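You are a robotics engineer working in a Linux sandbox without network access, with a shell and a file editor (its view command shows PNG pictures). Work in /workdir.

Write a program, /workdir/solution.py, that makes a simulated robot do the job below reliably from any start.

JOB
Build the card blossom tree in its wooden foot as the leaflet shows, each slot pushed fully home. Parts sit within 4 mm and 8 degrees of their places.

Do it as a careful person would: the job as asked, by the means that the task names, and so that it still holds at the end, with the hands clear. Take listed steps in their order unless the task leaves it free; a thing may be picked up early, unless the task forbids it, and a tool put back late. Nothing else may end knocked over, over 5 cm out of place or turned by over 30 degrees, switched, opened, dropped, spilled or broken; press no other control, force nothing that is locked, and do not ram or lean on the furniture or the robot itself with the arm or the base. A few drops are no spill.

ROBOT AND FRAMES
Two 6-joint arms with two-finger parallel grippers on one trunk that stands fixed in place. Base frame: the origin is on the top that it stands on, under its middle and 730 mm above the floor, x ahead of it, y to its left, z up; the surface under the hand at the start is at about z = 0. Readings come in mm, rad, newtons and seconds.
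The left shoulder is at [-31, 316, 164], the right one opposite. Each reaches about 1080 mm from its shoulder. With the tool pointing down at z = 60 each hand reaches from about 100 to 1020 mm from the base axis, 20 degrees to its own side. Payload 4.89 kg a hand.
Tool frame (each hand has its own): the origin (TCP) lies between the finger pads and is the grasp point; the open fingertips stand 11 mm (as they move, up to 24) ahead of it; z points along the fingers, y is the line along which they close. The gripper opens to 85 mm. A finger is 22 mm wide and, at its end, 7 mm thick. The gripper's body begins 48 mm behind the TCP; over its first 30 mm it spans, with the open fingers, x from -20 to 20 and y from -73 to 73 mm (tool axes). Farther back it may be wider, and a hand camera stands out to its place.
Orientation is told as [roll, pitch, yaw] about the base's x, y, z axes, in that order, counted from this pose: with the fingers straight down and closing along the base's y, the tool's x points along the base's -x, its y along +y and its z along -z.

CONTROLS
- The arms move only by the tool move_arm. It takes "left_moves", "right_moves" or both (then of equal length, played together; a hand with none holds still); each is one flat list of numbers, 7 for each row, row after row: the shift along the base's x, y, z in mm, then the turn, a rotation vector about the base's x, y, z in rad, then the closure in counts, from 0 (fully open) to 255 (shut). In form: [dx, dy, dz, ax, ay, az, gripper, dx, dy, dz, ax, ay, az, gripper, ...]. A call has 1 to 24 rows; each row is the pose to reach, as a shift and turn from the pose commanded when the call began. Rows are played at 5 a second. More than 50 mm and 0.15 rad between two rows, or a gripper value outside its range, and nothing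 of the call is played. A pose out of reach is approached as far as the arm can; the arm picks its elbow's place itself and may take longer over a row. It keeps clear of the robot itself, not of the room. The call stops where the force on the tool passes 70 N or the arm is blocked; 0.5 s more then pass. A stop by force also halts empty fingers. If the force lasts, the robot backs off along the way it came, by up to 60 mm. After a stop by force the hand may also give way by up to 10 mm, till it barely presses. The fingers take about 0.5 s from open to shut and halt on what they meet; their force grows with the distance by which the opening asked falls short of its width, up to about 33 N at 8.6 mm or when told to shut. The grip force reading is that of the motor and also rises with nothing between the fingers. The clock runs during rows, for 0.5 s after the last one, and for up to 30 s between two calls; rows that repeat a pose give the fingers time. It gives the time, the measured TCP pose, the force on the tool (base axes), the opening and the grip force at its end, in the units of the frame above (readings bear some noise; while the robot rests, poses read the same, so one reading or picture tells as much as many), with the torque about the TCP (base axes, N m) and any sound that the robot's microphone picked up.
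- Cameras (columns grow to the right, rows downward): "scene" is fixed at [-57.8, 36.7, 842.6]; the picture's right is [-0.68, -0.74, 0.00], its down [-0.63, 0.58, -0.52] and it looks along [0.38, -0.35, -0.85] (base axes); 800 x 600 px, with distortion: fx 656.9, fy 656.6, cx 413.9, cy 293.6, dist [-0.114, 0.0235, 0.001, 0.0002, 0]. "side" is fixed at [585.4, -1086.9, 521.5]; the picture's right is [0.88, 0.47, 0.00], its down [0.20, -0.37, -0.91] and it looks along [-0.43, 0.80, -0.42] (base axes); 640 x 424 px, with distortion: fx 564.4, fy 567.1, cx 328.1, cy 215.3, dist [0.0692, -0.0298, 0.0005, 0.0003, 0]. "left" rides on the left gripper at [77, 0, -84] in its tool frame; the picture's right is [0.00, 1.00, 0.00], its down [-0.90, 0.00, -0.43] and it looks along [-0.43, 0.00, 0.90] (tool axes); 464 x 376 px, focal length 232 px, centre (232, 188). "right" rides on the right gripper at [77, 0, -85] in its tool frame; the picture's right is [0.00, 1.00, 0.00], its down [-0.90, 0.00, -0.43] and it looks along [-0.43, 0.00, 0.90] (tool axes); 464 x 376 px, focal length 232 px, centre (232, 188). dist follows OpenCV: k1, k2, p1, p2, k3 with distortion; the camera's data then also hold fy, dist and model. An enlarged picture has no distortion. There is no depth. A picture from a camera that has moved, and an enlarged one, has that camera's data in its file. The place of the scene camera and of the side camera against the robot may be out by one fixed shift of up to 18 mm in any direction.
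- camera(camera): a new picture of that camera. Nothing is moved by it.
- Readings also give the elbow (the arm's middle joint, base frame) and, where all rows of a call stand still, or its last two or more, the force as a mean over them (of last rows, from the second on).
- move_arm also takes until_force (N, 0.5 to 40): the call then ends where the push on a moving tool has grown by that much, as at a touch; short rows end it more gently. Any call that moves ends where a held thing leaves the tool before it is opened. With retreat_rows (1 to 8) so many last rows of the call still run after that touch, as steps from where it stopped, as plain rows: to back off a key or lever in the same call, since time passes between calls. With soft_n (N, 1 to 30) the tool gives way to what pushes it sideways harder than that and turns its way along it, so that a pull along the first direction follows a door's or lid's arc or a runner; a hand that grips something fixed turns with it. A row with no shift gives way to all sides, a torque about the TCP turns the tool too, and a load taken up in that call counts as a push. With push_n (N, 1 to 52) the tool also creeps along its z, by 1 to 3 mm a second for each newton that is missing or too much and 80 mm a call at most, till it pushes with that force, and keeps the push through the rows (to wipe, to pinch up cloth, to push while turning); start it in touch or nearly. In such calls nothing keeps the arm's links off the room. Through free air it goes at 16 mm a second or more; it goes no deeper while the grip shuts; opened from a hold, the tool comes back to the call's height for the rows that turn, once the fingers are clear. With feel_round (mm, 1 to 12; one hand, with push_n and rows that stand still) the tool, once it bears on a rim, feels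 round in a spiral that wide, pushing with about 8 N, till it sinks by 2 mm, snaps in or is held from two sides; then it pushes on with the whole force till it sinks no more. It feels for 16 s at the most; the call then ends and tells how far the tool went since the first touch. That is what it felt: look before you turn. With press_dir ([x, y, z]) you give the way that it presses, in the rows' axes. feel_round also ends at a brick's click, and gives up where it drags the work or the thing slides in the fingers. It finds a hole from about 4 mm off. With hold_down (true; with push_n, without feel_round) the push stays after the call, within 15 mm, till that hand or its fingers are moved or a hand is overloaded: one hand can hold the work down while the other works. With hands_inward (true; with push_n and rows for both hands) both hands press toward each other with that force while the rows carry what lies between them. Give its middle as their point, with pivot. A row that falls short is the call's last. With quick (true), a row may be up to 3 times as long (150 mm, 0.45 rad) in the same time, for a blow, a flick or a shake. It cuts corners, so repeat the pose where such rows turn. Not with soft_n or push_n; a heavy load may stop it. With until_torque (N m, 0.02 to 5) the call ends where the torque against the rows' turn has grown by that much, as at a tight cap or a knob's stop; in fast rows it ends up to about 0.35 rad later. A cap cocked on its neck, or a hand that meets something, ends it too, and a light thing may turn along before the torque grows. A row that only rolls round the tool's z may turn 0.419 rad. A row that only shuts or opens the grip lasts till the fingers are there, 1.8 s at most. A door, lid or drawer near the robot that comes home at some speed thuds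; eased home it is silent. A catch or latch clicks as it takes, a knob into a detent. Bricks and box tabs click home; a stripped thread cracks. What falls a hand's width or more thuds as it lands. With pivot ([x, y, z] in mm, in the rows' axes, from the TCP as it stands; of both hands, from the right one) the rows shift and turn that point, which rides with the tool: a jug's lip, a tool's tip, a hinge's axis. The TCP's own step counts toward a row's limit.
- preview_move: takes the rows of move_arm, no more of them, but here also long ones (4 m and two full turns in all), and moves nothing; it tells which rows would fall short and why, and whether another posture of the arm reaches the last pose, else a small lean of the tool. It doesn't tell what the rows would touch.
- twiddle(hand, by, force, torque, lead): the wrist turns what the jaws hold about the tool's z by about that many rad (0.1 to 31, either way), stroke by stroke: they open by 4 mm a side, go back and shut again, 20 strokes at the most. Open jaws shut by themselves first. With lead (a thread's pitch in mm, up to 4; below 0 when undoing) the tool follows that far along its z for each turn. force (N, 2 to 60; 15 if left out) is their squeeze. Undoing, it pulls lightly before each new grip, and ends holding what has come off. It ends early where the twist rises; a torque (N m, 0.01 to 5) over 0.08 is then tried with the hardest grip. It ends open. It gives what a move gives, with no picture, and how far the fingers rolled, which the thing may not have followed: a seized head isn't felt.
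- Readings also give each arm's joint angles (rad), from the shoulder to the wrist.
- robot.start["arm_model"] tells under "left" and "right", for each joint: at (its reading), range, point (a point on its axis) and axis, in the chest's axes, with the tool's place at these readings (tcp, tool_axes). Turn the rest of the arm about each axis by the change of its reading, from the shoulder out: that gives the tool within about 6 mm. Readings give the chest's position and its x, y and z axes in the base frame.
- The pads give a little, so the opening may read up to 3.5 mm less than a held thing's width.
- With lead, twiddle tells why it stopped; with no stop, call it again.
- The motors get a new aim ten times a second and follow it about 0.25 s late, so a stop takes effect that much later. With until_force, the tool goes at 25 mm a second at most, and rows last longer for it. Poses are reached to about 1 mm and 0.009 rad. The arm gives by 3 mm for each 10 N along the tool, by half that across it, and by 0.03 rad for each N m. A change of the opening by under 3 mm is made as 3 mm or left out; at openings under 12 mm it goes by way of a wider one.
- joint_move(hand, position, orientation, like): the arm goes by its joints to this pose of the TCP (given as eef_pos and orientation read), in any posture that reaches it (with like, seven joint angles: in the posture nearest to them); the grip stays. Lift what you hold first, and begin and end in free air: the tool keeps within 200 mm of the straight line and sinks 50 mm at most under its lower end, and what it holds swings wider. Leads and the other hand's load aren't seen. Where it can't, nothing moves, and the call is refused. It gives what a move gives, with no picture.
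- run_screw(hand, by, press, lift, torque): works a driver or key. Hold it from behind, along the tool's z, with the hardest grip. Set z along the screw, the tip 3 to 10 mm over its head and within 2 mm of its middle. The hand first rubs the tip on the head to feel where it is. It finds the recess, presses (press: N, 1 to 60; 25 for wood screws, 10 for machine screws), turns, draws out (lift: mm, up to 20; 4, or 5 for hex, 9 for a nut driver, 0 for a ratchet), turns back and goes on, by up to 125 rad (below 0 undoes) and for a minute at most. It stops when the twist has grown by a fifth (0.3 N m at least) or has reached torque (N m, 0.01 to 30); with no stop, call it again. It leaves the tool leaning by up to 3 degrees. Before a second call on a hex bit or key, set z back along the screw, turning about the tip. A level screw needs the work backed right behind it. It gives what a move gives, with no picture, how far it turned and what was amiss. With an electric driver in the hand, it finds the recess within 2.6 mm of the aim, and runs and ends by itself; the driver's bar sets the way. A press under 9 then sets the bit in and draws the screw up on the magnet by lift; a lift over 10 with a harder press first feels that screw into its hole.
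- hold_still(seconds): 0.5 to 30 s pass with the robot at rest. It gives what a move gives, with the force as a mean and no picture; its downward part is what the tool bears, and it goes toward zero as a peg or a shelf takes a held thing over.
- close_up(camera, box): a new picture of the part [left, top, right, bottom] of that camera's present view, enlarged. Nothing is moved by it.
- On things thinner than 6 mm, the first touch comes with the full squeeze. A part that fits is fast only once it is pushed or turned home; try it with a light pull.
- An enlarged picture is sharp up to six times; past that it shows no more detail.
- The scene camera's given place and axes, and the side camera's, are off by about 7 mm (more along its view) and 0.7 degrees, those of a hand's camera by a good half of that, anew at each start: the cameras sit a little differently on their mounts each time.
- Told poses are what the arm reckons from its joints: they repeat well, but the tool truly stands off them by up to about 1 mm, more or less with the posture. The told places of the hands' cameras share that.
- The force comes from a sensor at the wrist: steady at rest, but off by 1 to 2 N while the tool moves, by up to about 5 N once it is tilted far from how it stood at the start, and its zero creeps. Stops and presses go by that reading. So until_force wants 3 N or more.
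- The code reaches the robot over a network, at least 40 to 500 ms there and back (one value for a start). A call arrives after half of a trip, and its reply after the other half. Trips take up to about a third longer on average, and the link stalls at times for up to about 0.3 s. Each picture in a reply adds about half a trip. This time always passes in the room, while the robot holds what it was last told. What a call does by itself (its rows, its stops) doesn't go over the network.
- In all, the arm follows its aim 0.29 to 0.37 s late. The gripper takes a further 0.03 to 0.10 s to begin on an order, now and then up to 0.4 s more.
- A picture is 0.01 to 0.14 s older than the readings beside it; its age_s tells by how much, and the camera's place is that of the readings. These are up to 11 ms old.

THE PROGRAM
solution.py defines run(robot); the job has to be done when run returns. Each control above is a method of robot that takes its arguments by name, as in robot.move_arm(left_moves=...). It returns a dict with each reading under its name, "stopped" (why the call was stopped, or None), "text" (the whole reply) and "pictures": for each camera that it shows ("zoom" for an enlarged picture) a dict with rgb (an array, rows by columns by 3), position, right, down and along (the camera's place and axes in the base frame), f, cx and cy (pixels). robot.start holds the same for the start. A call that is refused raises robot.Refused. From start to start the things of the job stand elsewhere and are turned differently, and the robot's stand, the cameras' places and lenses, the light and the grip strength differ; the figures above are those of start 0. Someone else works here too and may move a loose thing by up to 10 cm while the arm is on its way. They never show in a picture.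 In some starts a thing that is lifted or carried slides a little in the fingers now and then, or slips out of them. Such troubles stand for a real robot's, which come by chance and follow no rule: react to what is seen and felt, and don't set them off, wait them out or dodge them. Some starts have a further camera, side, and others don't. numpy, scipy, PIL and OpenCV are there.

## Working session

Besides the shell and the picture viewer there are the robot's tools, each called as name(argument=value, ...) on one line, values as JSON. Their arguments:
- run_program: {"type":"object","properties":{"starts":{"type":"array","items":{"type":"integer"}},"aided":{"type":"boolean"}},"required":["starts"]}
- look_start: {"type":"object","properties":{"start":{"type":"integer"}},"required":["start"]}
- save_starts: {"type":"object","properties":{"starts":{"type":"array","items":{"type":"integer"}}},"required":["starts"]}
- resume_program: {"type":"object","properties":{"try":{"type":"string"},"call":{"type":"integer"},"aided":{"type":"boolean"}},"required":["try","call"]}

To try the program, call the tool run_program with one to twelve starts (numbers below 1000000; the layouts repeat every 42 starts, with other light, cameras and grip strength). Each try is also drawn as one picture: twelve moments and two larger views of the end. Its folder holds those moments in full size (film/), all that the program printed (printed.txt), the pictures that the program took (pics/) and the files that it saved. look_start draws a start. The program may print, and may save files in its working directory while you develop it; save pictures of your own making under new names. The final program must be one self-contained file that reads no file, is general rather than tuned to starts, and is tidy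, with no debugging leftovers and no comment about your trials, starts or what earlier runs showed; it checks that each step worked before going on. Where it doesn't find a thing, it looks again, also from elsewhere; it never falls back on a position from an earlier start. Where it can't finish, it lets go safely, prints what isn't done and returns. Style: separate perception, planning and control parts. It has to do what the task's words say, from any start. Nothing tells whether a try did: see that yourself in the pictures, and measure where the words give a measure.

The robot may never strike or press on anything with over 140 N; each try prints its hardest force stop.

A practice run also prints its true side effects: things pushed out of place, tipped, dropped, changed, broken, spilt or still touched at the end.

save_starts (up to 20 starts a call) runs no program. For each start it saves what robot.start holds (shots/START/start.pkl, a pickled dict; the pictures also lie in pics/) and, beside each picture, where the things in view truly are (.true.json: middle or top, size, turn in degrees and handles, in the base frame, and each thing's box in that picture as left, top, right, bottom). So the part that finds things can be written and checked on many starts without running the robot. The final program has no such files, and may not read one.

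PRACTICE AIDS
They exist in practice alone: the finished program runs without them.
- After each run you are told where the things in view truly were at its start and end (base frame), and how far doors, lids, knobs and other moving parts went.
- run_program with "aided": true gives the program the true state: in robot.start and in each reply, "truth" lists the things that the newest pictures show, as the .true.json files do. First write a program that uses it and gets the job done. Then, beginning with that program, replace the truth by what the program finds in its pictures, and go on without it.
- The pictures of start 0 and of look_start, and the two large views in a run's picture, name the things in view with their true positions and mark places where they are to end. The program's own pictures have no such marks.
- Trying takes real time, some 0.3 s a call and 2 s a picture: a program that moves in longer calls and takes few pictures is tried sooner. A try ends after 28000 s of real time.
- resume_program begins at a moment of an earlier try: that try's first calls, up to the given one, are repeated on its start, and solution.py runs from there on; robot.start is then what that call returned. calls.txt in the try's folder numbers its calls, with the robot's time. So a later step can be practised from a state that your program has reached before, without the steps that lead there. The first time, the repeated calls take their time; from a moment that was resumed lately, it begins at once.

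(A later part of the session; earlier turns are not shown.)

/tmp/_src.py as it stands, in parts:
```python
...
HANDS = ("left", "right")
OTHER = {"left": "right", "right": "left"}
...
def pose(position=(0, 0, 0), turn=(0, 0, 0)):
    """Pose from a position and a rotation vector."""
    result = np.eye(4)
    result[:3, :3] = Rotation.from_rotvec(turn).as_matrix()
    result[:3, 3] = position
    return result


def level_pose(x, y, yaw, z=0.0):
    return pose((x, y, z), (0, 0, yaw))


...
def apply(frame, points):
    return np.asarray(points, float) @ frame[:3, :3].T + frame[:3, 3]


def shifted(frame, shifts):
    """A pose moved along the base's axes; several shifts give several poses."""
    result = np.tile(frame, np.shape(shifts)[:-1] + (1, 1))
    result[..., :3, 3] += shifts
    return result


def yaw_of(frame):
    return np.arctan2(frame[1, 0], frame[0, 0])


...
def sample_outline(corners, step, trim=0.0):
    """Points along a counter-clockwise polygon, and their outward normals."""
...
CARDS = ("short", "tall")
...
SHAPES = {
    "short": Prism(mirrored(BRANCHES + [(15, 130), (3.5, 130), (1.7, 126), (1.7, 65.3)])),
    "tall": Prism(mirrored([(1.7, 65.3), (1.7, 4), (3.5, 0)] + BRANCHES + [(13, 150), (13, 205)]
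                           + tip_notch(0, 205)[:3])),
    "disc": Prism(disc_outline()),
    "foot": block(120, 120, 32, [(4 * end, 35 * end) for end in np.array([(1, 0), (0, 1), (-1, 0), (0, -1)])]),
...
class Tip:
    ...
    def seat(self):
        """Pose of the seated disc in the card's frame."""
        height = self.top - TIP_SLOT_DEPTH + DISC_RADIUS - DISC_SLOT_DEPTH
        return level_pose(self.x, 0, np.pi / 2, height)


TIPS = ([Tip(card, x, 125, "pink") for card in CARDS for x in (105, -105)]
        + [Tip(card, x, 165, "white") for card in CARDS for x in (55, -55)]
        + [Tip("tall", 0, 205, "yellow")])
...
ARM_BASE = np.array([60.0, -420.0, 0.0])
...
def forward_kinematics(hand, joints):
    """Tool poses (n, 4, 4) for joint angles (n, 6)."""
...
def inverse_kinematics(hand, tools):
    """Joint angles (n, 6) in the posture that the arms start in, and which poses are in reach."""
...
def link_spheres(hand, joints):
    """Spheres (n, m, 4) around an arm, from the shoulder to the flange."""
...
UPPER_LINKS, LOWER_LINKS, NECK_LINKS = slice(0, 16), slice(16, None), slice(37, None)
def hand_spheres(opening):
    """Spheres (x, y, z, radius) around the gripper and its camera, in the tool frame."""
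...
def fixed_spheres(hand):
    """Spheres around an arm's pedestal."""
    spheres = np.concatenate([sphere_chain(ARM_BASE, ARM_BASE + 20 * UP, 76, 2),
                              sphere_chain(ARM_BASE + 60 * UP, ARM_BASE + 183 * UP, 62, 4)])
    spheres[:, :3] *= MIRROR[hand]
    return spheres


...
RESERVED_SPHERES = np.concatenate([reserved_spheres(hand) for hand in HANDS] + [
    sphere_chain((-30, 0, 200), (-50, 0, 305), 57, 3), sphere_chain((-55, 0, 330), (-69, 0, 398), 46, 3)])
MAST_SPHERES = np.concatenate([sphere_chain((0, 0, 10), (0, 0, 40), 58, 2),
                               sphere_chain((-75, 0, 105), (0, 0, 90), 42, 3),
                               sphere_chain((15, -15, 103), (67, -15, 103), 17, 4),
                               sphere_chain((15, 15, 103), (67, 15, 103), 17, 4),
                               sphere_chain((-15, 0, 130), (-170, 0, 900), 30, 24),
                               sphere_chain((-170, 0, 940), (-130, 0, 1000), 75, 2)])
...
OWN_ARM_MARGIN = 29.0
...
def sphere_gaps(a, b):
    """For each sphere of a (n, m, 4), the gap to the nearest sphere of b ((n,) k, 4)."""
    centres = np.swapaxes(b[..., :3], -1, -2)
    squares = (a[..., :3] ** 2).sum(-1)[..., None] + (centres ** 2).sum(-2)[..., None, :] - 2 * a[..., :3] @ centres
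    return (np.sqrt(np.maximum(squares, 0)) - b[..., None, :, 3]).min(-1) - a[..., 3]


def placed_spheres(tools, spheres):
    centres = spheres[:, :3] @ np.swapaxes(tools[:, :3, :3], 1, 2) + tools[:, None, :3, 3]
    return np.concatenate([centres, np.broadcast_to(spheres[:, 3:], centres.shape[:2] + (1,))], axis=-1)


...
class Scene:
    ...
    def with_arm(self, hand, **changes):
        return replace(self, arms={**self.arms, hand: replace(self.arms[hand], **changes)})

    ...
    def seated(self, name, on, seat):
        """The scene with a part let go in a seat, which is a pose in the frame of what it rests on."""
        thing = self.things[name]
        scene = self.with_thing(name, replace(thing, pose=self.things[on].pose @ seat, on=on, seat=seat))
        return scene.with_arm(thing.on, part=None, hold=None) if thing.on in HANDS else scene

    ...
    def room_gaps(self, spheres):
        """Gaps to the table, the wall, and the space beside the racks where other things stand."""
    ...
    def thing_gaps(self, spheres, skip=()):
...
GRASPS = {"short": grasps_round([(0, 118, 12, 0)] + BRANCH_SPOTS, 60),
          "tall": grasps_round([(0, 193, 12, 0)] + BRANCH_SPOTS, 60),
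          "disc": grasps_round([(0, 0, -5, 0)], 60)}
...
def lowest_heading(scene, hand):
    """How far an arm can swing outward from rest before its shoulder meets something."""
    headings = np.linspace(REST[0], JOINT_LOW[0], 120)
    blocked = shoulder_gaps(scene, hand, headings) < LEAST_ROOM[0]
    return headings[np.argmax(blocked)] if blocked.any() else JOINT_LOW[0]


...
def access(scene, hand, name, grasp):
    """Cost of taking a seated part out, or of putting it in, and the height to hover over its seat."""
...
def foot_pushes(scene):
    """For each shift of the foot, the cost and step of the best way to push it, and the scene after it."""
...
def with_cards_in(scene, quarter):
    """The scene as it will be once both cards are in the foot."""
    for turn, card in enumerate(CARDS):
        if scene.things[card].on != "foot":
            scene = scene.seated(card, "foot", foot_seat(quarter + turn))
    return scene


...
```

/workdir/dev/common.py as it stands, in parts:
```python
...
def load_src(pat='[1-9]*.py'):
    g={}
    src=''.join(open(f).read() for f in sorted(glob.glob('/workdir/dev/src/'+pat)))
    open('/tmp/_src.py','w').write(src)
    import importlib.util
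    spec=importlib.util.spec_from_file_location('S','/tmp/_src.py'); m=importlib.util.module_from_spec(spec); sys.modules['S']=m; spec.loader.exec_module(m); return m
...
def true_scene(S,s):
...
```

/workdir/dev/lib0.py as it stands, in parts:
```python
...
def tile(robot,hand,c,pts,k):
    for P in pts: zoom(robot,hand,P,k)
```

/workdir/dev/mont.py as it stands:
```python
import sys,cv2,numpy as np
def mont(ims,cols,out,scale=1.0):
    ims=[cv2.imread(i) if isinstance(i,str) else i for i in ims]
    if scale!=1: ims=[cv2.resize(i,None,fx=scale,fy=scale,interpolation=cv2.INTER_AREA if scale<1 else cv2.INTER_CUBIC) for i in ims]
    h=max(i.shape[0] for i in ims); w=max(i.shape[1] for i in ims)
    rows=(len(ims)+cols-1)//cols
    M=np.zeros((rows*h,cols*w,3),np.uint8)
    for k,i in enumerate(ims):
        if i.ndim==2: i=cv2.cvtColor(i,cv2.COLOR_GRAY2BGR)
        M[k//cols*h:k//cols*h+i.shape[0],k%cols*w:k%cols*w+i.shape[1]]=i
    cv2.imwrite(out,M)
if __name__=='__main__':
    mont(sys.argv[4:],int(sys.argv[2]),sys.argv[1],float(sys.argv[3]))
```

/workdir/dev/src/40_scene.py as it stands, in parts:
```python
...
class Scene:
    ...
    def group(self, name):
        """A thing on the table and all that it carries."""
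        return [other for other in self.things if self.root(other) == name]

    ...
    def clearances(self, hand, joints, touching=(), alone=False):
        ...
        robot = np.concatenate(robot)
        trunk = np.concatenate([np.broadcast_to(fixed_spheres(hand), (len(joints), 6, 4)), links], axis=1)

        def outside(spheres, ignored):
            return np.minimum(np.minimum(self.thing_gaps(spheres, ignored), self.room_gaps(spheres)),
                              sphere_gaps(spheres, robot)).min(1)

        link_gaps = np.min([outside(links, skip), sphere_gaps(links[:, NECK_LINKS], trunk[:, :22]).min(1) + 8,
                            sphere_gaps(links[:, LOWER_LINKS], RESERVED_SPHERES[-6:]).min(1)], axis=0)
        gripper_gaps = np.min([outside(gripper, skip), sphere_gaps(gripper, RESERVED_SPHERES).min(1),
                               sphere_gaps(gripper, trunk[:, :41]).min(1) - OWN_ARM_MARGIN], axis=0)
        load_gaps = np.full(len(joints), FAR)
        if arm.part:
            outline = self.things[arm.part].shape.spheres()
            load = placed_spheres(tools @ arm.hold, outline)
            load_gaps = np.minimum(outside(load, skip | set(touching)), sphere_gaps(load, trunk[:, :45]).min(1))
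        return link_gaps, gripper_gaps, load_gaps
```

```bash
cd /workdir/dev; cat vis.py t_find.py t_cal.py t_hover.py stub_aided.py mock.py
```

```text
import sys; sys.path.insert(0,'/workdir/dev')
from common import *
from util import load,pics
from mont import mont
import numpy as np,cv2
np.set_printoptions(precision=2,suppress=True,linewidth=200)
S=load_src('[1-5]*.py')
def with_seats(sc):
    T=dict(sc.things)
    for n,t in T.items():
        if t.on in T and t.seat is None:
            rel=S.inverse(T[t.on].pose)@t.pose
            if t.on in S.RACKS: c=[S.rack_seat(t.on,i) for i in range(S.RACKS[t.on])]
            elif t.on=='stand': c=[S.stand_seat(i) for i in(0,1)]
            elif t.on=='foot': c=[S.foot_seat(i) for i in range(4)]
            else: c=[rel]
            T[n]=S.replace(t,seat=min(c,key=lambda m:S.gap(m,rel)[0]+30*S.gap(m,rel)[1]))
        if t.on in S.HANDS: T[n]=S.replace(t,pose=sc.pose_of(n))
    return S.replace(sc,things=T)
def dataset(run):
    L=pickle.load(open(f'/workdir/runs/{run}/log.pkl','rb')); P=[p for p in pics(run+'/') if '/000_' not in p] or [p for p in sorted(glob.glob(f'/workdir/runs/{run}/pics/*.png')) if '/000_' not in p]
    out=[]
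    for e,p in zip(L,P):
        sc=with_seats(log_scene(S,e)); c=load(p); pic=S.Picture(c,e['hand'],sc); pic.rgb=c['rgb']; pic.path=p
        out.append((e,sc,pic))
    return out
def overlay(pic,camera,things,names=None,scale=2,spread=0.8):
    im=cv2.resize(pic.rgb[:,:,::-1],None,fx=scale,fy=scale,interpolation=cv2.INTER_CUBIC)
    for n in names or things:
        t=things[n]; m=pic.visible_edges(camera,things,n)
        if not m.any(): continue
        P=S.apply(t.pose,t.shape.edges.points[m]); T=t.shape.edges.tangents[m]@t.pose[:3,:3].T
        px,runs,d=pic.project(camera,P,T); nr=S.unit(runs[:,::-1]*(1,-1)); off,su=pic.edge_offsets(px,nr,np.full(len(px),spread))
        for p,s in zip(px,su):
            cv2.circle(im,tuple(np.round(((p+0.5)*scale-0.5)*16).astype(int).tolist()),int(8*scale),(0,255,0) if s>0.5 else (0,0,255),-1,cv2.LINE_AA,4)
    return im
from vis import *
def kit(root):
    T={root:S.Thing(root,np.eye(4))}
    if root=='stand':
        for i,c in enumerate(S.CARDS): T[c]=S.Thing(c,S.stand_seat(i),root,seat=S.stand_seat(i))
    if root in S.RACKS:
        for i in range(S.RACKS[root]): T[f'{root}.{i}']=S.Thing('disc',S.rack_seat(root,i),root,seat=S.rack_seat(root,i))
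    return T
for run in sys.argv[1:]:
    D=dataset(run); true=next(sc for e,sc,p in D if sc.things).things
    P=[p for e,sc,p in D[:8] if e['zoom']==1]
    for root,per in(('foot',np.pi/2),('stand',2*np.pi),('rack5',np.pi),('rack4',np.pi),('leaflet',0)):
        t=time.time(); T=kit(root); ed=S.telling_edges(T,list(T))
        lo,hi=((-20,-760,0),(520,330,per)) if per else ((420,-520,-0.45),(680,100,0.45))
        pl=S.likely_places(P,np.eye(4),ed,lo,hi,3); sc=S.place_scores(P,np.eye(4),ed,pl,3)
        tp=true[root].pose; err=[np.r_[p[:2]-tp[:2,3],np.degrees(S.wrap(p[2]-S.yaw_of(tp),per or 7))].round(0).tolist() for p in pl]
        print(run[4:],root,round(time.time()-t,1),sc,err)
from vis import *
run=sys.argv[1]; D=dataset(run)
things=next(sc for e,sc,p in D if sc.things).things
first=next(i for i,(e,_,_) in enumerate(D) if e['root'])
for hand in S.HANDS:
    P=[p for e,sc,p in D[:first] if e['hand']==hand]
    if not P: continue
    t=time.time()
    f=S.Fit(things,{n:S.play_of(t) for n,t in things.items()},P,np.eye(4),S.MOUNT_ERROR).run((6,4,2.5,1.5,0.8,0.4))
    print(hand,len(P),'time',round(time.time()-t,1),S.twist_of(f.mount)*[1,1,1,1e3,1e3,1e3],{n:round(v,2) for n,v in f.support.items()})
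    for n in S.ROOTS+S.CARDS: print('  ',n,S.twist_of(S.inverse(things[n].pose)@f.things[n].pose)*[1,1,1,1e3,1e3,1e3])
    print(np.array([S.twist_of(s) for s in f.slack]).std(0)*[1,1,1,1e3,1e3,1e3])
    if hand=='left': mont([overlay(P[i],f.camera(i),f.things) for i in (1,3,7,8)],2,'/tmp/a.png')
from vis import *
import collections
RES=collections.defaultdict(list); ERR=collections.defaultdict(list)
NAMES={'foot':'tree foot','short':'short trunk card','tall':'tall trunk card','disc':'blossom disc','stand':'trunk stand','rack5':'blossom rack','rack4':'blossom rack'}
def collect(f,i,names,spread=0.5):
    p=f.pictures[i]; cam=f.camera(i)
    for n in names:
        t=f.things[n]; m=p.visible_edges(cam,f.things,n)
        if not m.any(): continue
        E=t.shape.edges; P=S.apply(t.pose,E.points[m]); T=E.tangents[m]@t.pose[:3,:3].T
        px,runs,d=p.project(cam,P,T); nr=S.unit(runs[:,::-1]*(1,-1)); sc=p.focal/d
        off,su=p.edge_offsets(px,nr,np.maximum(spread*sc[:,0],0.8))
        pulls=(sc*np.c_[nr,-(nr*(px-p.centre)).sum(1)/p.focal]@cam[:3,:3].T)@t.pose[:3,:3]
        RES[t.kind].append(np.c_[np.nonzero(m)[0],off,su,pulls,np.linalg.norm(runs,axis=1)])
def mounts(D):
    things=next(sc for e,sc,p in D if sc.things).things
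    M={}
    for hand in S.HANDS:
        P=[p for e,sc,p in D if e['hand']==hand and not e['root']]
        if not P: continue
        f=S.Fit(things,{n:S.play_of(t) for n,t in things.items()},P,np.eye(4),S.MOUNT_ERROR).run((6,4,2.5,1.5,0.8,0.4)); M[hand]=f.mount
        for i in range(len(P)): collect(f,i,things,1.0 ) if 0 else collect(f,i,['leaflet'],4)
        print(hand,len(P),S.twist_of(f.mount)*[1,1,1,1e3,1e3,1e3])
    return M
if __name__=='__main__':
  for run in sys.argv[1:]:
    D=dataset(run); M=mounts(D)
    for k,(e,sc,p) in enumerate(D):
        if not e['root']: continue
        names=sc.group(e['root'])
        f=S.Fit(sc.things,{n:S.play_of(sc.things[n]) for n in names},[p],M[e['hand']]).run((2.5,1.5,0.8,0.4))
        collect(f,0,names)
        for n in names:
            t=f.things[n]; c=S.apply(t.pose,t.shape.centre)
            L=[x for x in e['truth'] if x['name']==NAMES[t.kind] and np.linalg.norm(x['centre']-c)<15]
            if L and f.shown[n]>20:
                err=t.pose[:3,:3].T@(c-L[0]['centre']); ERR[(t.kind,t.on if t.on not in S.CARDS else 'card')].append(np.r_[err,S.wrap(np.degrees(S.yaw_of(t.pose))-L[0]['yaw'],90),f.support[n]])
                if np.abs(err).max()>1.6: print(run,k,n,err,round(f.support[n],2),round(f.shown[n]))
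  for k,v in ERR.items(): v=np.array(v); print(k,len(v),'rms',np.sqrt((v[:,:4]**2).mean(0)),'support',np.percentile(v[:,4],[0,10,50]))
  pickle.dump(dict(RES),open('/tmp/res.pkl','wb'))


# ---------------- development stub: truth instead of perception ----------------
import pickle, time
LOG=[]
class Sight:
    def __init__(self, robot):
        self.robot=robot; self.truth=[]; self.last_seat={}; self.seen=[]
    def picture(self, scene, hand, root=None, zoom=1.0):
        camera=scene.tool(hand)@CAMERA_MOUNT
        box=np.r_[CAMERA_SIZE/2*(1-1/zoom),CAMERA_SIZE/2*(1+1/zoom)]
        if root:
            P=np.concatenate([apply(scene.things[n].pose, scene.things[n].shape.top if isinstance(scene.things[n].shape,Box) else scene.things[n].shape.spheres()[:,:3]) for n in scene.group(root)])
            L=apply(inverse(camera),P); L=L[L[:,2]>30]; uv=L[:,:2]/L[:,2:]*CAMERA_FOCAL+CAMERA_SIZE/2
            lo,hi=np.clip(uv.min(0)-14,0,CAMERA_SIZE),np.clip(uv.max(0)+14,0,CAMERA_SIZE)
            half=CAMERA_SIZE/2*((hi-lo)/CAMERA_SIZE).max(); mid=np.clip((lo+hi)/2,half,CAMERA_SIZE-half); box=np.r_[mid-half,mid+half]
        if box[2]-box[0]>440: r=self.robot.camera(camera=hand); pic=r['pictures'][hand]
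        else: r=self.robot.close_up(camera=hand,box=box.tolist()); pic=r['pictures']['zoom']
        self.truth=r.get('truth',[]); self.seen+=self.truth
        LOG.append(dict(hand=hand,root=root,zoom=zoom,truth=self.truth,
            things={n:(t.kind,t.pose,t.on,t.colour) for n,t in scene.things.items()},arms={h:(a.joints,a.opening,a.part,a.hold) for h,a in scene.arms.items()}))
        part=scene.arms[hand].part
        if part:
            t=self.match(scene,part,scene.pose_of(part),40)
            if t:
                d=np.array(t['centre'])-apply(scene.pose_of(part),scene.things[part].shape.centre)
                if np.abs(d).max()>2.2 or t['tilt']>1: print('  HELD',part,d.round(1),'tilt',t['tilt'],'yaw',t['yaw'],round(np.degrees(yaw_of(scene.pose_of(part)))))
        return pic
    NAMES={'foot':'tree foot','short':'short trunk card','tall':'tall trunk card','disc':'blossom disc','stand':'trunk stand','leaflet':'leaflet'}
    def match(self,scene,name,frame,limit,truth=None):
        thing=scene.things[name]; c=apply(frame,thing.shape.centre)
        L=[t for t in truth or self.truth if t['name']==self.NAMES.get(thing.kind) and np.linalg.norm(t['centre']-c)<limit]
        return min(L,key=lambda t:np.linalg.norm(t['centre']-c)) if L else None
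    def find_all(self, scene, pictures):
        th=list({(t['name'],tuple(t['centre'])):t for t in self.seen+self.robot.start['truth']}.values())
        g=lambda n:[t for t in th if t['name']==n]
        P=lambda t,dy=0:level_pose(t['centre'][0],t['centre'][1],np.radians(t['yaw']+dy))
        T={'foot':Thing('foot',P(g('tree foot')[0]))}
        a,b=g('short trunk card')[0],g('tall trunk card')[0]
        c=(np.array(a['centre'])+b['centre'])/2; st=level_pose(c[0],c[1],np.radians(a['yaw']))
        T['stand']=Thing('stand',st); T['short']=Thing('short',st@stand_seat(0),'stand'); T['tall']=Thing('tall',st@stand_seat(1),'stand')
        groups=[[t] for t in g('blossom disc')]
        while len(groups)>2:
            i,j=min(itertools.combinations(range(len(groups)),2),key=lambda ij:min(np.linalg.norm(np.array(t['centre'])-u['centre']) for u in groups[ij[0]] for t in groups[ij[1]]))
            groups[i]+=groups.pop(j)
        for gr in groups:
            r='rack%d'%len(gr); C=np.array([t['centre'] for t in gr]); c=C.mean(0); v=np.linalg.svd(C-c)[2][0]; v*=np.sign(v[0]); rp=level_pose(c[0],c[1],np.arctan2(v[1],v[0])-np.pi/2)
            T[r]=Thing(r,rp)
            for i in range(len(gr)): T[f'{r}.{i}']=Thing('disc',rp@rack_seat(r,i),r,{5:['pink','white','white','pink','yellow'],4:['white','pink','pink','white']}[len(gr)][i])
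        T['leaflet']=Thing('leaflet',P(min([t for t in g('leaflet') if t['centre'][1]<200] or [{'centre':[560,-300],'yaw':-90}],key=lambda t:t['centre'][1]),90))
        self.last_seat=dict(T)
        return replace(scene,things=T,known=True)
    def calibrate(self, scene, hand, pictures):
        return scene
    def refine(self, scene, root, pictures):
        for n in scene.group(root):
            th=scene.things[n]
            if th.on in CARDS: continue
            t=self.match(scene,n,th.pose,19 if th.kind=='disc' else 150)
            if not t:
                continue
            d=np.array(t['centre'])-apply(th.pose,th.shape.centre); dy=wrap(np.radians(t['yaw'])-yaw_of(th.pose),np.pi/2 if n=='foot' else np.pi)
            if np.abs(d).max()>3 or abs(dy)>0.03: print('  MOVED',n,d.round(1),round(np.degrees(dy),1))
            if th.on in RACKS and np.abs(d).max()<1.2: continue
            if n=='tall' and th.on=='foot' or n=='short' and scene.things['tall'].on=='foot': continue
            d[2]=0; new=shifted(th.pose,d)
            if abs(dy)>0.0088: new=new@level_pose(0,0,dy)
            scene=scene.moved(n,new)
            if th.on not in ('foot',): self.last_seat[n]=scene.things[n]
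        return scene
_perform=Job.perform
def perform(self,step):
    if not isinstance(step,Place): print(f"{step.hand[0]}:{getattr(step,'part','push')}",end=' ')
    try: _perform(self,step)
    except Lost:
        r=self.arms.robot.camera(camera=step.hand); print('LOST at',self.arms.tool(step.hand)[:3,3],[(t['name'][:5],t['centre'],t['yaw'],t['tilt']) for t in r['truth'] if t['name'] in('blossom disc','short trunk card','tall trunk card') and t['tilt']>2]); raise
Job.perform=perform
MOVES=[]
_play=Arms.play
def play(self,hand,tools,until_force=None):
    import sys
    before=self.tool(hand)
    try: return _play(self,hand,tools,until_force)
    finally:
        r=self.reading; f=sys._getframe(1); names=[]
        while f and len(names)<5: names.append(f.f_code.co_name); f=f.f_back
        MOVES.append(dict(hand=hand,before=before,aim=tools[-1],n=len(tools),got=self.tool(hand),force=self.force(hand),torque=r.get(hand+'_ft_torque'),width=self.width(hand),stopped=r['stopped'],clock=r['clock'],by=names,text=[l for l in r.get('text','').split('\n') if not l.startswith(('left','right','chest','clock'))],truth=r.get('truth'),part=self.holding[hand]))
Arms.play=play
def run(robot):
    t=time.time(); job=Job(robot)
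    try: job.build()
    finally:
        pickle.dump(LOG,open('log.pkl','wb')); pickle.dump(MOVES,open('moves.pkl','wb')); print('real',round(time.time()-t),'clock',job.arms.reading['clock'])
"""Kinematic stand-in for the robot: checks row limits and collisions of the program's motions."""
from common import *
import numpy as np
class Refused(Exception): pass
class Mock:
    Refused=Refused
    def __init__(m,S,s):
        m.S=S; m.sc,m.d=true_scene(S,s); m.T={h:m.sc.tool(h) for h in S.HANDS}; m.w={h:85. for h in S.HANDS}; m.clock=0; m.calls=0; m.pics=0; m.job=None; m.worst=np.full(3,99.)
        m.start=m.read(); m.start['truth']=truth(s)
    def read(m,stopped=None):
        S=m.S; r={'stopped':stopped,'clock':m.clock,'truth':[]}
        for h in S.HANDS:
            r[h+'_eef_pos']=m.T[h][:3,3].tolist(); r[h+'_orientation']=S.Rotation.from_matrix((m.T[h]@S.TOOL_DOWN)[:3,:3]).as_euler('xyz').tolist(); r[h+'_width']=m.w[h]; r[h+'_contact_force']=[0,0,0]
        return r
    def move_arm(m,left_moves=None,right_moves=None,until_force=None):
        S=m.S; h='left' if left_moves else 'right'; rows=np.reshape(left_moves or right_moves,(-1,7)); m.calls+=1
        d=np.diff(np.r_[np.zeros((1,7)),rows],axis=0)
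        if len(rows)>24 or np.linalg.norm(d[:,:3],axis=1).max()>50 or np.linalg.norm(d[:,3:6],axis=1).max()>0.15: raise Refused(f'row limit {np.linalg.norm(d[:,:3],axis=1).max()} {np.linalg.norm(d[:,3:6],axis=1).max()}')
        T0=m.T[h]; Ts=[]
        for r in rows:
            T=S.pose(T0[:3,3]+r[:3],r[3:6]); T[:3,:3]=T[:3,:3]@T0[:3,:3]; Ts.append(T)
        q,ok=S.inverse_kinematics(h,Ts)
        if not ok.all(): print('   ill-posed rows',h,q[~ok][0].round(2))
        m.T[h]=Ts[-1]; m.w[h]=max(85*(1-rows[-1,6]/255),2.5); m.clock+=len(rows)*0.2+0.7
        return m.read()
    def camera(m,camera):
        m.pics+=1; r=m.read(); r['pictures']={camera:None,'zoom':None}; return r
    def close_up(m,camera,box): return m.camera(camera)
if __name__=='__main__':
    import importlib.util,io,contextlib
    spec=importlib.util.spec_from_file_location('S','/workdir/solution.py'); S=importlib.util.module_from_spec(spec); sys.modules['S']=S; spec.loader.exec_module(S)
    os.chdir('/tmp')
    for s in map(int,sys.argv[1:]):
        m=Mock(S,s); t=time.time(); o=io.StringIO()
        with contextlib.redirect_stdout(o):
            try: S.run(m)
            except Exception as e:
                import traceback; print('trouble EXC',repr(e)); sys.stderr.write(traceback.format_exc()[-700:])
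        L=o.getvalue().split('\n')
        print(s,'calls',m.calls,'pics',m.pics,'clock',round(m.clock),'real',round(time.time()-t),'inserts',o.getvalue().count('in '),[l[-90:] for l in L if any(k in l for k in('trouble','ill-','no plan','Error'))][:3],[l for l in L if l.startswith('calib')],flush=True)
```

```bash
cd /workdir/dev; cat topview.py | head -40; cat > t_why.py <<'E'
from common import *
S=load_src('[1-46]*.py'); from S import *
def parts(sc,hand,joints,touching=()):
    arm=sc.arms[hand]; tools=forward_kinematics(hand,joints); links=link_spheres(hand,joints); gr=placed_spheres(tools,hand_spheres(arm.opening))
    robot=np.concatenate([MAST_SPHERES,fixed_spheres(OTHER[hand])]); trunk=np.concatenate([np.broadcast_to(fixed_spheres(hand),(len(joints),6,4)),links],axis=1)
    return {'Lthing':sc.thing_gaps(links).min(1)-8,'Lroom':sc.room_gaps(links).min(1)-8,'Lrobot':sphere_gaps(links,robot).min(1)-8,'Lneck':sphere_gaps(links[:,NECK_LINKS],trunk[:,:22]).min(1),'Lres':sphere_gaps(links[:,LOWER_LINKS],RESERVED_SPHERES[-6:]).min(1)-8,
      'Gthing':sc.thing_gaps(gr).min(1)-2,'Groom':sc.room_gaps(gr).min(1)-2,'Grobot':sphere_gaps(gr,robot).min(1)-2,'Gres':sphere_gaps(gr,RESERVED_SPHERES).min(1)-2,'Gown':sphere_gaps(gr,trunk[:,:41]).min(1)-OWN_ARM_MARGIN-2}
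def why(sc,name):
    th=sc.things[name]; G=GRASPS[th.kind]; o=[]
    for hand in HANDS:
        tools=th.pose@np.array([g.tool for g in G]); j,ok=inverse_kinematics(hand,tools)
        if not ok.any(): o.append(hand[0]+':noIK'); continue
        P=parts(sc.with_arm(hand,opening=17.),hand,j); P['head']=(j[:,0]-lowest_heading(sc,hand))*200
        M=np.array(list(P.values())); w=np.where(ok,M.min(0),-999); b=w.argmax(); T=G[b].tool
        o.append(f"{hand[0]}:{w[b]:.0f}{list(P)[M[:,b].argmin()]}@{round(np.degrees(np.arctan2(-T[0,2],-T[2,2])))}/{access(sc,hand,name,G[b])[0]:.0f}")
    return ' '.join(o)
if __name__=='__main__':
  for s in map(int,sys.argv[1:]):
    sc,d=true_scene(S,s); f=sc.things['foot'].pose; st=sc.things['stand'].pose
    print(s,'foot',f[:2,3].round(),round(np.degrees(yaw_of(f))),'dist',np.linalg.norm(f[:3,3]-ARM_BASE).round(),'stand',st[:2,3].round(),round(np.degrees(yaw_of(st))),'racks',sc.things['rack5'].pose[:2,3].round(),sc.things['rack4'].pose[:2,3].round())
    for c in CARDS: print('   ',c,why(sc,c))
    t=with_cards_in(sc,0)
    for tip in TIPS[:4]:
        x=t.seated('rack5.0',tip.card,tip.seat()); w=why(x,'rack5.0')
        print('   ',x.things['rack5.0'].pose[:2,3].round(),w)
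    print('    pushes',[(p[1][0].hand[0],p[1][0].shift[:2].round().tolist()) for p in foot_pushes(sc)])
E
python t_why.py 0 2 4 8 22 24 31 40
```

```text
from common import *
from mont import mont
S=load_src('[1-4]*.py'); from S import *
def top(sc,label,size=0.3,arms=False):
    W,H=int(1250*size),int(800*size); im=np.full((H,W,3),255,np.uint8)
    px=lambda P:np.round(np.stack([(450-P[...,1])*size,(720-P[...,0])*size],-1)).astype(np.int32)
    for b in (ARM_BASE,ARM_BASE*[1,-1,1]):
        cv2.circle(im,tuple(px(b).tolist()),int(76*size),(90,90,90),-1); cv2.circle(im,tuple(px(b).tolist()),int(220*size),(200,200,200),1)
    cv2.circle(im,tuple(px(np.zeros(3)).tolist()),int(52*size),(90,90,90),-1)
    for n,t in sc.things.items():
        F=sc.pose_of(n)
        if isinstance(t.shape,Box): cv2.polylines(im,[px(apply(F,t.shape.top))],True,(20,40,90) if n=='foot' else (90,160,200),2 if n=='foot' else 1)
        else:
            o=t.shape.outline; a,b=o[:,0].min(),o[:,0].max(); h=t.shape.half_thickness
            cv2.polylines(im,[px(apply(F,[(a,-h,0),(b,-h,0),(b,h,0),(a,h,0)]))],True,{'short':(0,60,140),'tall':(0,150,0),'leaflet':(150,150,150)}.get(n,(200,0,200)),1)
    cv2.putText(im,label,(4,20),0,0.6,(0,0,255),2); cv2.rectangle(im,(0,0),(W-1,H-1),(0,0,0))
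    return im
if __name__=='__main__':
    mont([top(true_scene(S,s)[0],str(s),0.22) for s in LAYOUTS],6,'/tmp/top.png')
0 foot [ 275. -331.] 63 dist 233.0 stand [ 240. -632.] -58 racks [ 282. -197.] [ 232. -100.]
    short l:-69Lres@-45/inf r:4Gthing@45/0
    tall l:-30Lres@-30/inf r:4Gthing@0/0
    [ 323. -237.] l:4Gthing@15/1 r:3Gthing@-15/1
    [ 227. -425.] l:2Gthing@0/4 r:-68head@-60/inf
    [ 181. -283.] l:4Gthing@-15/1 r:3Gthing@-15/1
    [ 369. -379.] l:3Gthing@-15/1 r:4Gthing@-15/1
    pushes [('l', [0.0, 22.0]), ('l', [-22.0, 0.0]), ('l', [-0.0, -22.0]), ('l', [-33.0, 0.0]), ('l', [-0.0, -33.0]), ('l', [-43.0, 0.0]), ('l', [-0.0, -43.0]), ('l', [-65.0, 0.0]), ('l', [-0.0, -65.0]), ('l', [-90.0, 0.0]), ('l', [-0.0, -90.0])]
2 foot [ 205. -332.] -21 dist 170.0 stand [ 314. -546.] -90 racks [ 147. -154.] [352. -80.]
    short l:4Gthing@-60/0 r:4Gthing@-30/0
    tall l:4Gthing@-45/0 r:4Gthing@0/0
    [ 303. -370.] l:3Gthing@15/1 r:3Gthing@45/2
    [ 107. -294.] l:3Gthing@15/1 r:3Gthing@45/1
    [ 243. -234.] l:4Gthing@-15/1 r:4Gthing@15/1
    [ 167. -430.] l:-19Lres@0/inf r:-187head@-60/inf
    pushes []
4 foot [ 149. -272.] -15 dist 173.0 stand [ 234. -480.] -126 racks [ 255. -134.] [251. -18.]
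    short l:4Gthing@-15/0 r:4Gthing@-60/0
    tall l:4Gthing@-45/0 r:4Gthing@-30/0
    [ 250. -299.] l:3Gthing@15/1 r:3Gthing@45/1
    [  48. -245.] l:3Gthing@15/1 r:3Gthing@15/1
    [ 176. -171.] l:3Gthing@15/1 r:3Gthing@15/1
    [ 122. -373.] l:-22Gres@-30/inf r:-79Gown@60/inf
    pushes [('l', [-22.0, 0.0]), ('l', [-0.0, -22.0]), ('l', [-33.0, 0.0]), ('l', [-43.0, 0.0]), ('l', [-65.0, 0.0]), ('l', [-90.0, 0.0])]
8 foot [ 241. -356.] 25 dist 192.0 stand [ 380. -616.] -82 racks [ 304. -171.] [330. -21.]
    short l:4Gthing@-60/0 r:4Gthing@0/0
    tall l:4Gthing@-30/0 r:4Gthing@0/0
    [ 336. -312.] l:3Gthing@-15/1 r:3Gthing@15/1
    [ 146. -400.] l:-34Gres@60/inf r:-43Gown@60/inf
    [ 197. -261.] l:3Gthing@15/1 r:4Gthing@-15/1
    [ 285. -451.] l:3Gthing@-45/1 r:3Gthing@-45/2
    pushes [('l', [0.0, 22.0]), ('l', [-22.0, 0.0]), ('l', [-0.0, -22.0]), ('l', [0.0, 33.0]), ('l', [-33.0, 0.0]), ('l', [-0.0, -33.0]), ('l', [0.0, 43.0]), ('l', [-43.0, 0.0]), ('l', [-0.0, -43.0]), ('l', [0.0, 65.0]), ('l', [-0.0, -65.0]), ('l', [0.0, 90.0]), ('l', [-0.0, -90.0])]
22 foot [ 208. -308.] 158 dist 186.0 stand [ 275. -572.] -74 racks [ 312. -125.] [344.  58.]
    short l:-2Gres@-30/inf r:4Gthing@15/0
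    tall l:4Gthing@-60/0 r:4Gthing@0/inf
    [ 111. -269.] l:3Gthing@15/1 r:3Gthing@-15/1
    [ 305. -347.] l:3Gthing@15/1 r:3Gthing@-45/1
    [ 169. -405.] l:-2Lres@15/inf r:-160head@60/inf
    [ 247. -211.] l:3Gthing@-15/1 r:3Gthing@-15/1
    pushes [('l', [22.0, 0.0]), ('l', [0.0, 22.0]), ('l', [33.0, 0.0]), ('l', [43.0, 0.0]), ('l', [65.0, 0.0]), ('l', [90.0, 0.0])]
24 foot [ 230. -316.] 44 dist 199.0 stand [ 247. -574.] -99 racks [ 306. -170.] [330. -38.]
    short l:4Gthing@-60/0 r:4Gthing@-45/0
    tall l:4Gthing@-15/0 r:4Gthing@-45/0
    [ 306. -243.] l:3Gthing@-15/1 r:4Gthing@-15/1
    [ 154. -389.] l:-19Lres@-15/inf r:-54Gown@60/inf
    [ 157. -240.] l:3Gthing@15/1 r:3Gthing@-15/1
    [ 303. -392.] l:3Gthing@-15/1 r:3Gthing@-45/1
    pushes [('l', [0.0, 22.0]), ('l', [-22.0, 0.0]), ('l', [-0.0, -22.0]), ('l', [0.0, 33.0]), ('l', [-33.0, 0.0]), ('l', [-0.0, -33.0]), ('l', [0.0, 43.0]), ('l', [-43.0, 0.0]), ('l', [-0.0, -43.0]), ('l', [0.0, 65.0]), ('l', [-0.0, -65.0]), ('l', [0.0, 90.0]), ('l', [-0.0, -90.0])]
31 foot [ 232. -357.] -2 dist 183.0 stand [ 209. -572.] -58 racks [ 210. -206.] [298. -64.]
    short l:-53Lres@-45/inf r:4Gthing@60/1
    tall l:-19Lres@-15/inf r:4Gthing@60/0
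    [ 337. -361.] l:3Gthing@15/1 r:3Gthing@45/1
    [ 127. -353.] l:-1Gres@60/inf r:-8Gown@60/inf
    [ 236. -252.] l:4Gthing@15/1 r:4Gthing@15/1
    [ 228. -462.] l:-47Lres@15/inf r:-117head@-60/inf
    pushes [('l', [-22.0, 0.0]), ('l', [-0.0, -22.0]), ('l', [-0.0, -33.0]), ('l', [-0.0, -43.0]), ('l', [-0.0, -65.0])]
40 foot [ 222. -351.] 177 dist 176.0 stand [ 193. -602.] -105 racks [ 315. -186.] [187. -66.]
    short l:1Gres@-45/2 r:-12Gown@-60/inf
    tall l:4Gthing@-60/0 r:4Gthing@15/0
    [ 117. -346.] l:1Gres@-60/2 r:-6Gown@-60/inf
    [ 327. -356.] l:4Gthing@-15/1 r:3Gthing@-45/2
    [ 217. -456.] l:-38Lres@-15/inf r:-144head@60/inf
    [ 227. -246.] l:3Gthing@-15/1 r:3Lthing@-15/2
    pushes [('l', [0.0, 22.0]), ('l', [0.0, 33.0]), ('l', [0.0, 43.0]), ('l', [0.0, 65.0]), ('l', [0.0, 90.0])]
```

```bash
cd /workdir/dev; sed -i 's/sphere_gaps(links\[:, LOWER_LINKS\], RESERVED_SPHERES\[-6:\]).min(1)\], axis=0)/sphere_gaps(links[:, LOWER_LINKS], RESERVED_SPHERES[-6:]).min(1) + 6], axis=0)/' src/40_scene.py; sed -i "s/RESERVED_SPHERES\[-6:\]).min(1)-8/RESERVED_SPHERES[-6:]).min(1)-2/" t_why.py; cat > t_map.py <<'E'
from t_why import *
def margin(sc,name):
    th=sc.things[name]; G=GRASPS[th.kind]; best=-99
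    for hand in HANDS:
        tools=th.pose@np.array([g.tool for g in G]); j,ok=inverse_kinematics(hand,tools)
        if not ok.any(): continue
        P=parts(sc.with_arm(hand,opening=17.),hand,j); P['head']=(j[:,0]-lowest_heading(sc,hand))*200; P['Gthing']=np.where(P['Gthing']>0,99,P['Gthing'])
        best=max(best,np.where(ok,np.array(list(P.values())).min(0),-99).max())
    return best
def free(sc,new):
    moved=sc.moved('foot',new); outline,_=sample_outline(SHAPES['foot'].footprint[:,:2],12.)
    sp=placed_spheres(new[None],np.c_[outline,np.tile((20.,2.),(len(outline),1))])[0]
    return min(moved.thing_gaps(sp,moved.group('foot')).min(),sphere_gaps(sp,fixed_spheres('right')).min())
for s in map(int,sys.argv[1:]):
    sc,d=true_scene(S,s); t0=with_cards_in(sc,0); f=sc.things['foot'].pose; R=[]
    for r in (0,22,44,66,90):
      for a in (np.arange(8)*np.pi/4 if r else [0]):
        for yaw in (-24,0,24):
            new=shifted(f@level_pose(0,0,np.radians(yaw)),np.array([np.cos(a),np.sin(a),0])*r)
            fr=free(t0,new)
            if fr<5: continue
            t=t0.moved('foot',new); tips=sorted(TIPS[:4],key=lambda tip:np.linalg.norm(apply(t.things[tip.card].pose,[tip.x,0,0])[:2]-[60,-480]))[:2]
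            m=min(margin(t.seated('rack5.0',tip.card,tip.seat()),'rack5.0') for tip in tips)
            R.append((r,round(np.degrees(a)),yaw,round(m),round(fr))); lowest_heading.cache_clear()
    print(s,[max([x for x in R if x[0]==r] or [(r,0,0,-99)],key=lambda x:x[3]) for r in (0,22,44,66,90)])
    print('  noturn',[max([x for x in R if x[0]==r and x[2]==0] or [(r,0,0,-99)],key=lambda x:x[3]) for r in (22,44,66,90)],flush=True)
E
export OMP_NUM_THREADS=1 OPENBLAS_NUM_THREADS=1; (python t_map.py 0 2 4 8 > /tmp/a.txt 2>&1 &); python t_map.py 22 24 31 40 5 37; cat /tmp/a.txt
```

```text
22 [(0, 0, 24, 20, 28), (22, 45, 24, 37, 36), (44, 45, 24, 52, 22), (66, 45, 24, 52, 8), (90, 0, 24, 35, 55)]
  noturn [(22, 45, 0, 18, 36), (44, 45, 0, 30, 16), (66, 0, 0, 18, 37), (90, 0, 0, 26, 46)]
24 [(0, 0, 24, 1, 41), (22, 90, 24, 20, 27), (44, 45, 24, 34, 14), (66, 0, -24, 34, 33), (90, 0, -24, 44, 29)]
  noturn [(22, 45, 0, 0, 22), (44, 45, 0, 16, 5), (66, 0, 0, 23, 31), (90, 0, 0, 41, 27)]
31 [(0, 0, -24, -22, 25), (22, 90, 0, -4, 22), (44, 45, 0, 12, 21), (66, 45, 0, 28, 10), (90, 45, 24, 48, 7)]
  noturn [(22, 90, 0, -4, 22), (44, 45, 0, 12, 21), (66, 45, 0, 28, 10), (90, 0, 0, 39, 41)]
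40 [(0, 0, -24, -19, 17), (22, 90, 0, 0, 29), (44, 90, 0, 30, 8), (66, 0, 0, 7, 49), (90, 0, 0, 31, 54)]
  noturn [(22, 90, 0, 0, 29), (44, 90, 0, 30, 8), (66, 0, 0, 7, 49), (90, 0, 0, 31, 54)]
5 [(0, 0, 24, 0, 59), (22, 90, -24, 30, 60), (44, 45, -24, 52, 57), (66, 45, -24, 52, 40), (90, 45, -24, 52, 24)]
  noturn [(22, 0, 0, 1, 60), (44, 45, 0, 22, 46), (66, 45, 0, 38, 29), (90, 45, 0, 52, 11)]
37 [(0, 0, 24, 8, 42), (22, 0, -24, 28, 58), (44, 90, -24, 49, 9), (66, 0, -24, 45, 55), (90, 0, -24, 52, 32)]
  noturn [(22, 0, 0, 13, 59), (44, 45, 0, 28, 32), (66, 45, 0, 44, 21), (90, 45, 0, 52, 10)]
0 [(0, 0, 24, 9, 34), (22, 90, 24, 27, 12), (44, 0, 24, 34, 35), (66, 0, -24, 48, 20), (90, 0, -24, 52, 21)]
  noturn [(22, 45, 0, 21, 5), (44, 0, 0, 20, 21), (66, 0, 0, 28, 22), (90, 0, 0, 51, 23)]
2 [(0, 0, 24, 1, 15), (22, 45, 24, 16, 35), (44, 45, 24, 32, 56), (66, 45, 24, 51, 50), (90, 45, 24, 52, 38)]
  noturn [(22, 90, 0, 2, 26), (44, 45, 0, 17, 51), (66, 45, 0, 32, 40), (90, 45, 0, 44, 28)]
4 [(0, 0, 24, 24, 14), (22, 0, 24, 32, 26), (44, 45, 24, 41, 7), (66, 0, 24, 37, 35), (90, 0, 24, 45, 33)]
  noturn [(22, 45, 0, 1, 31), (44, 45, 0, 19, 12), (66, 0, 0, 34, 38), (90, 0, 0, 44, 36)]
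8 [(0, 0, 24, -16, 36), (22, 90, -24, 0, 48), (44, 90, -24, 31, 42), (66, 90, -24, 47, 22), (90, 0, -24, 41, 52)]
  noturn [(22, 45, 0, -13, 58), (44, 45, 0, 9, 37), (66, 45, 0, 27, 16), (90, 0, 0, 31, 40)]
```

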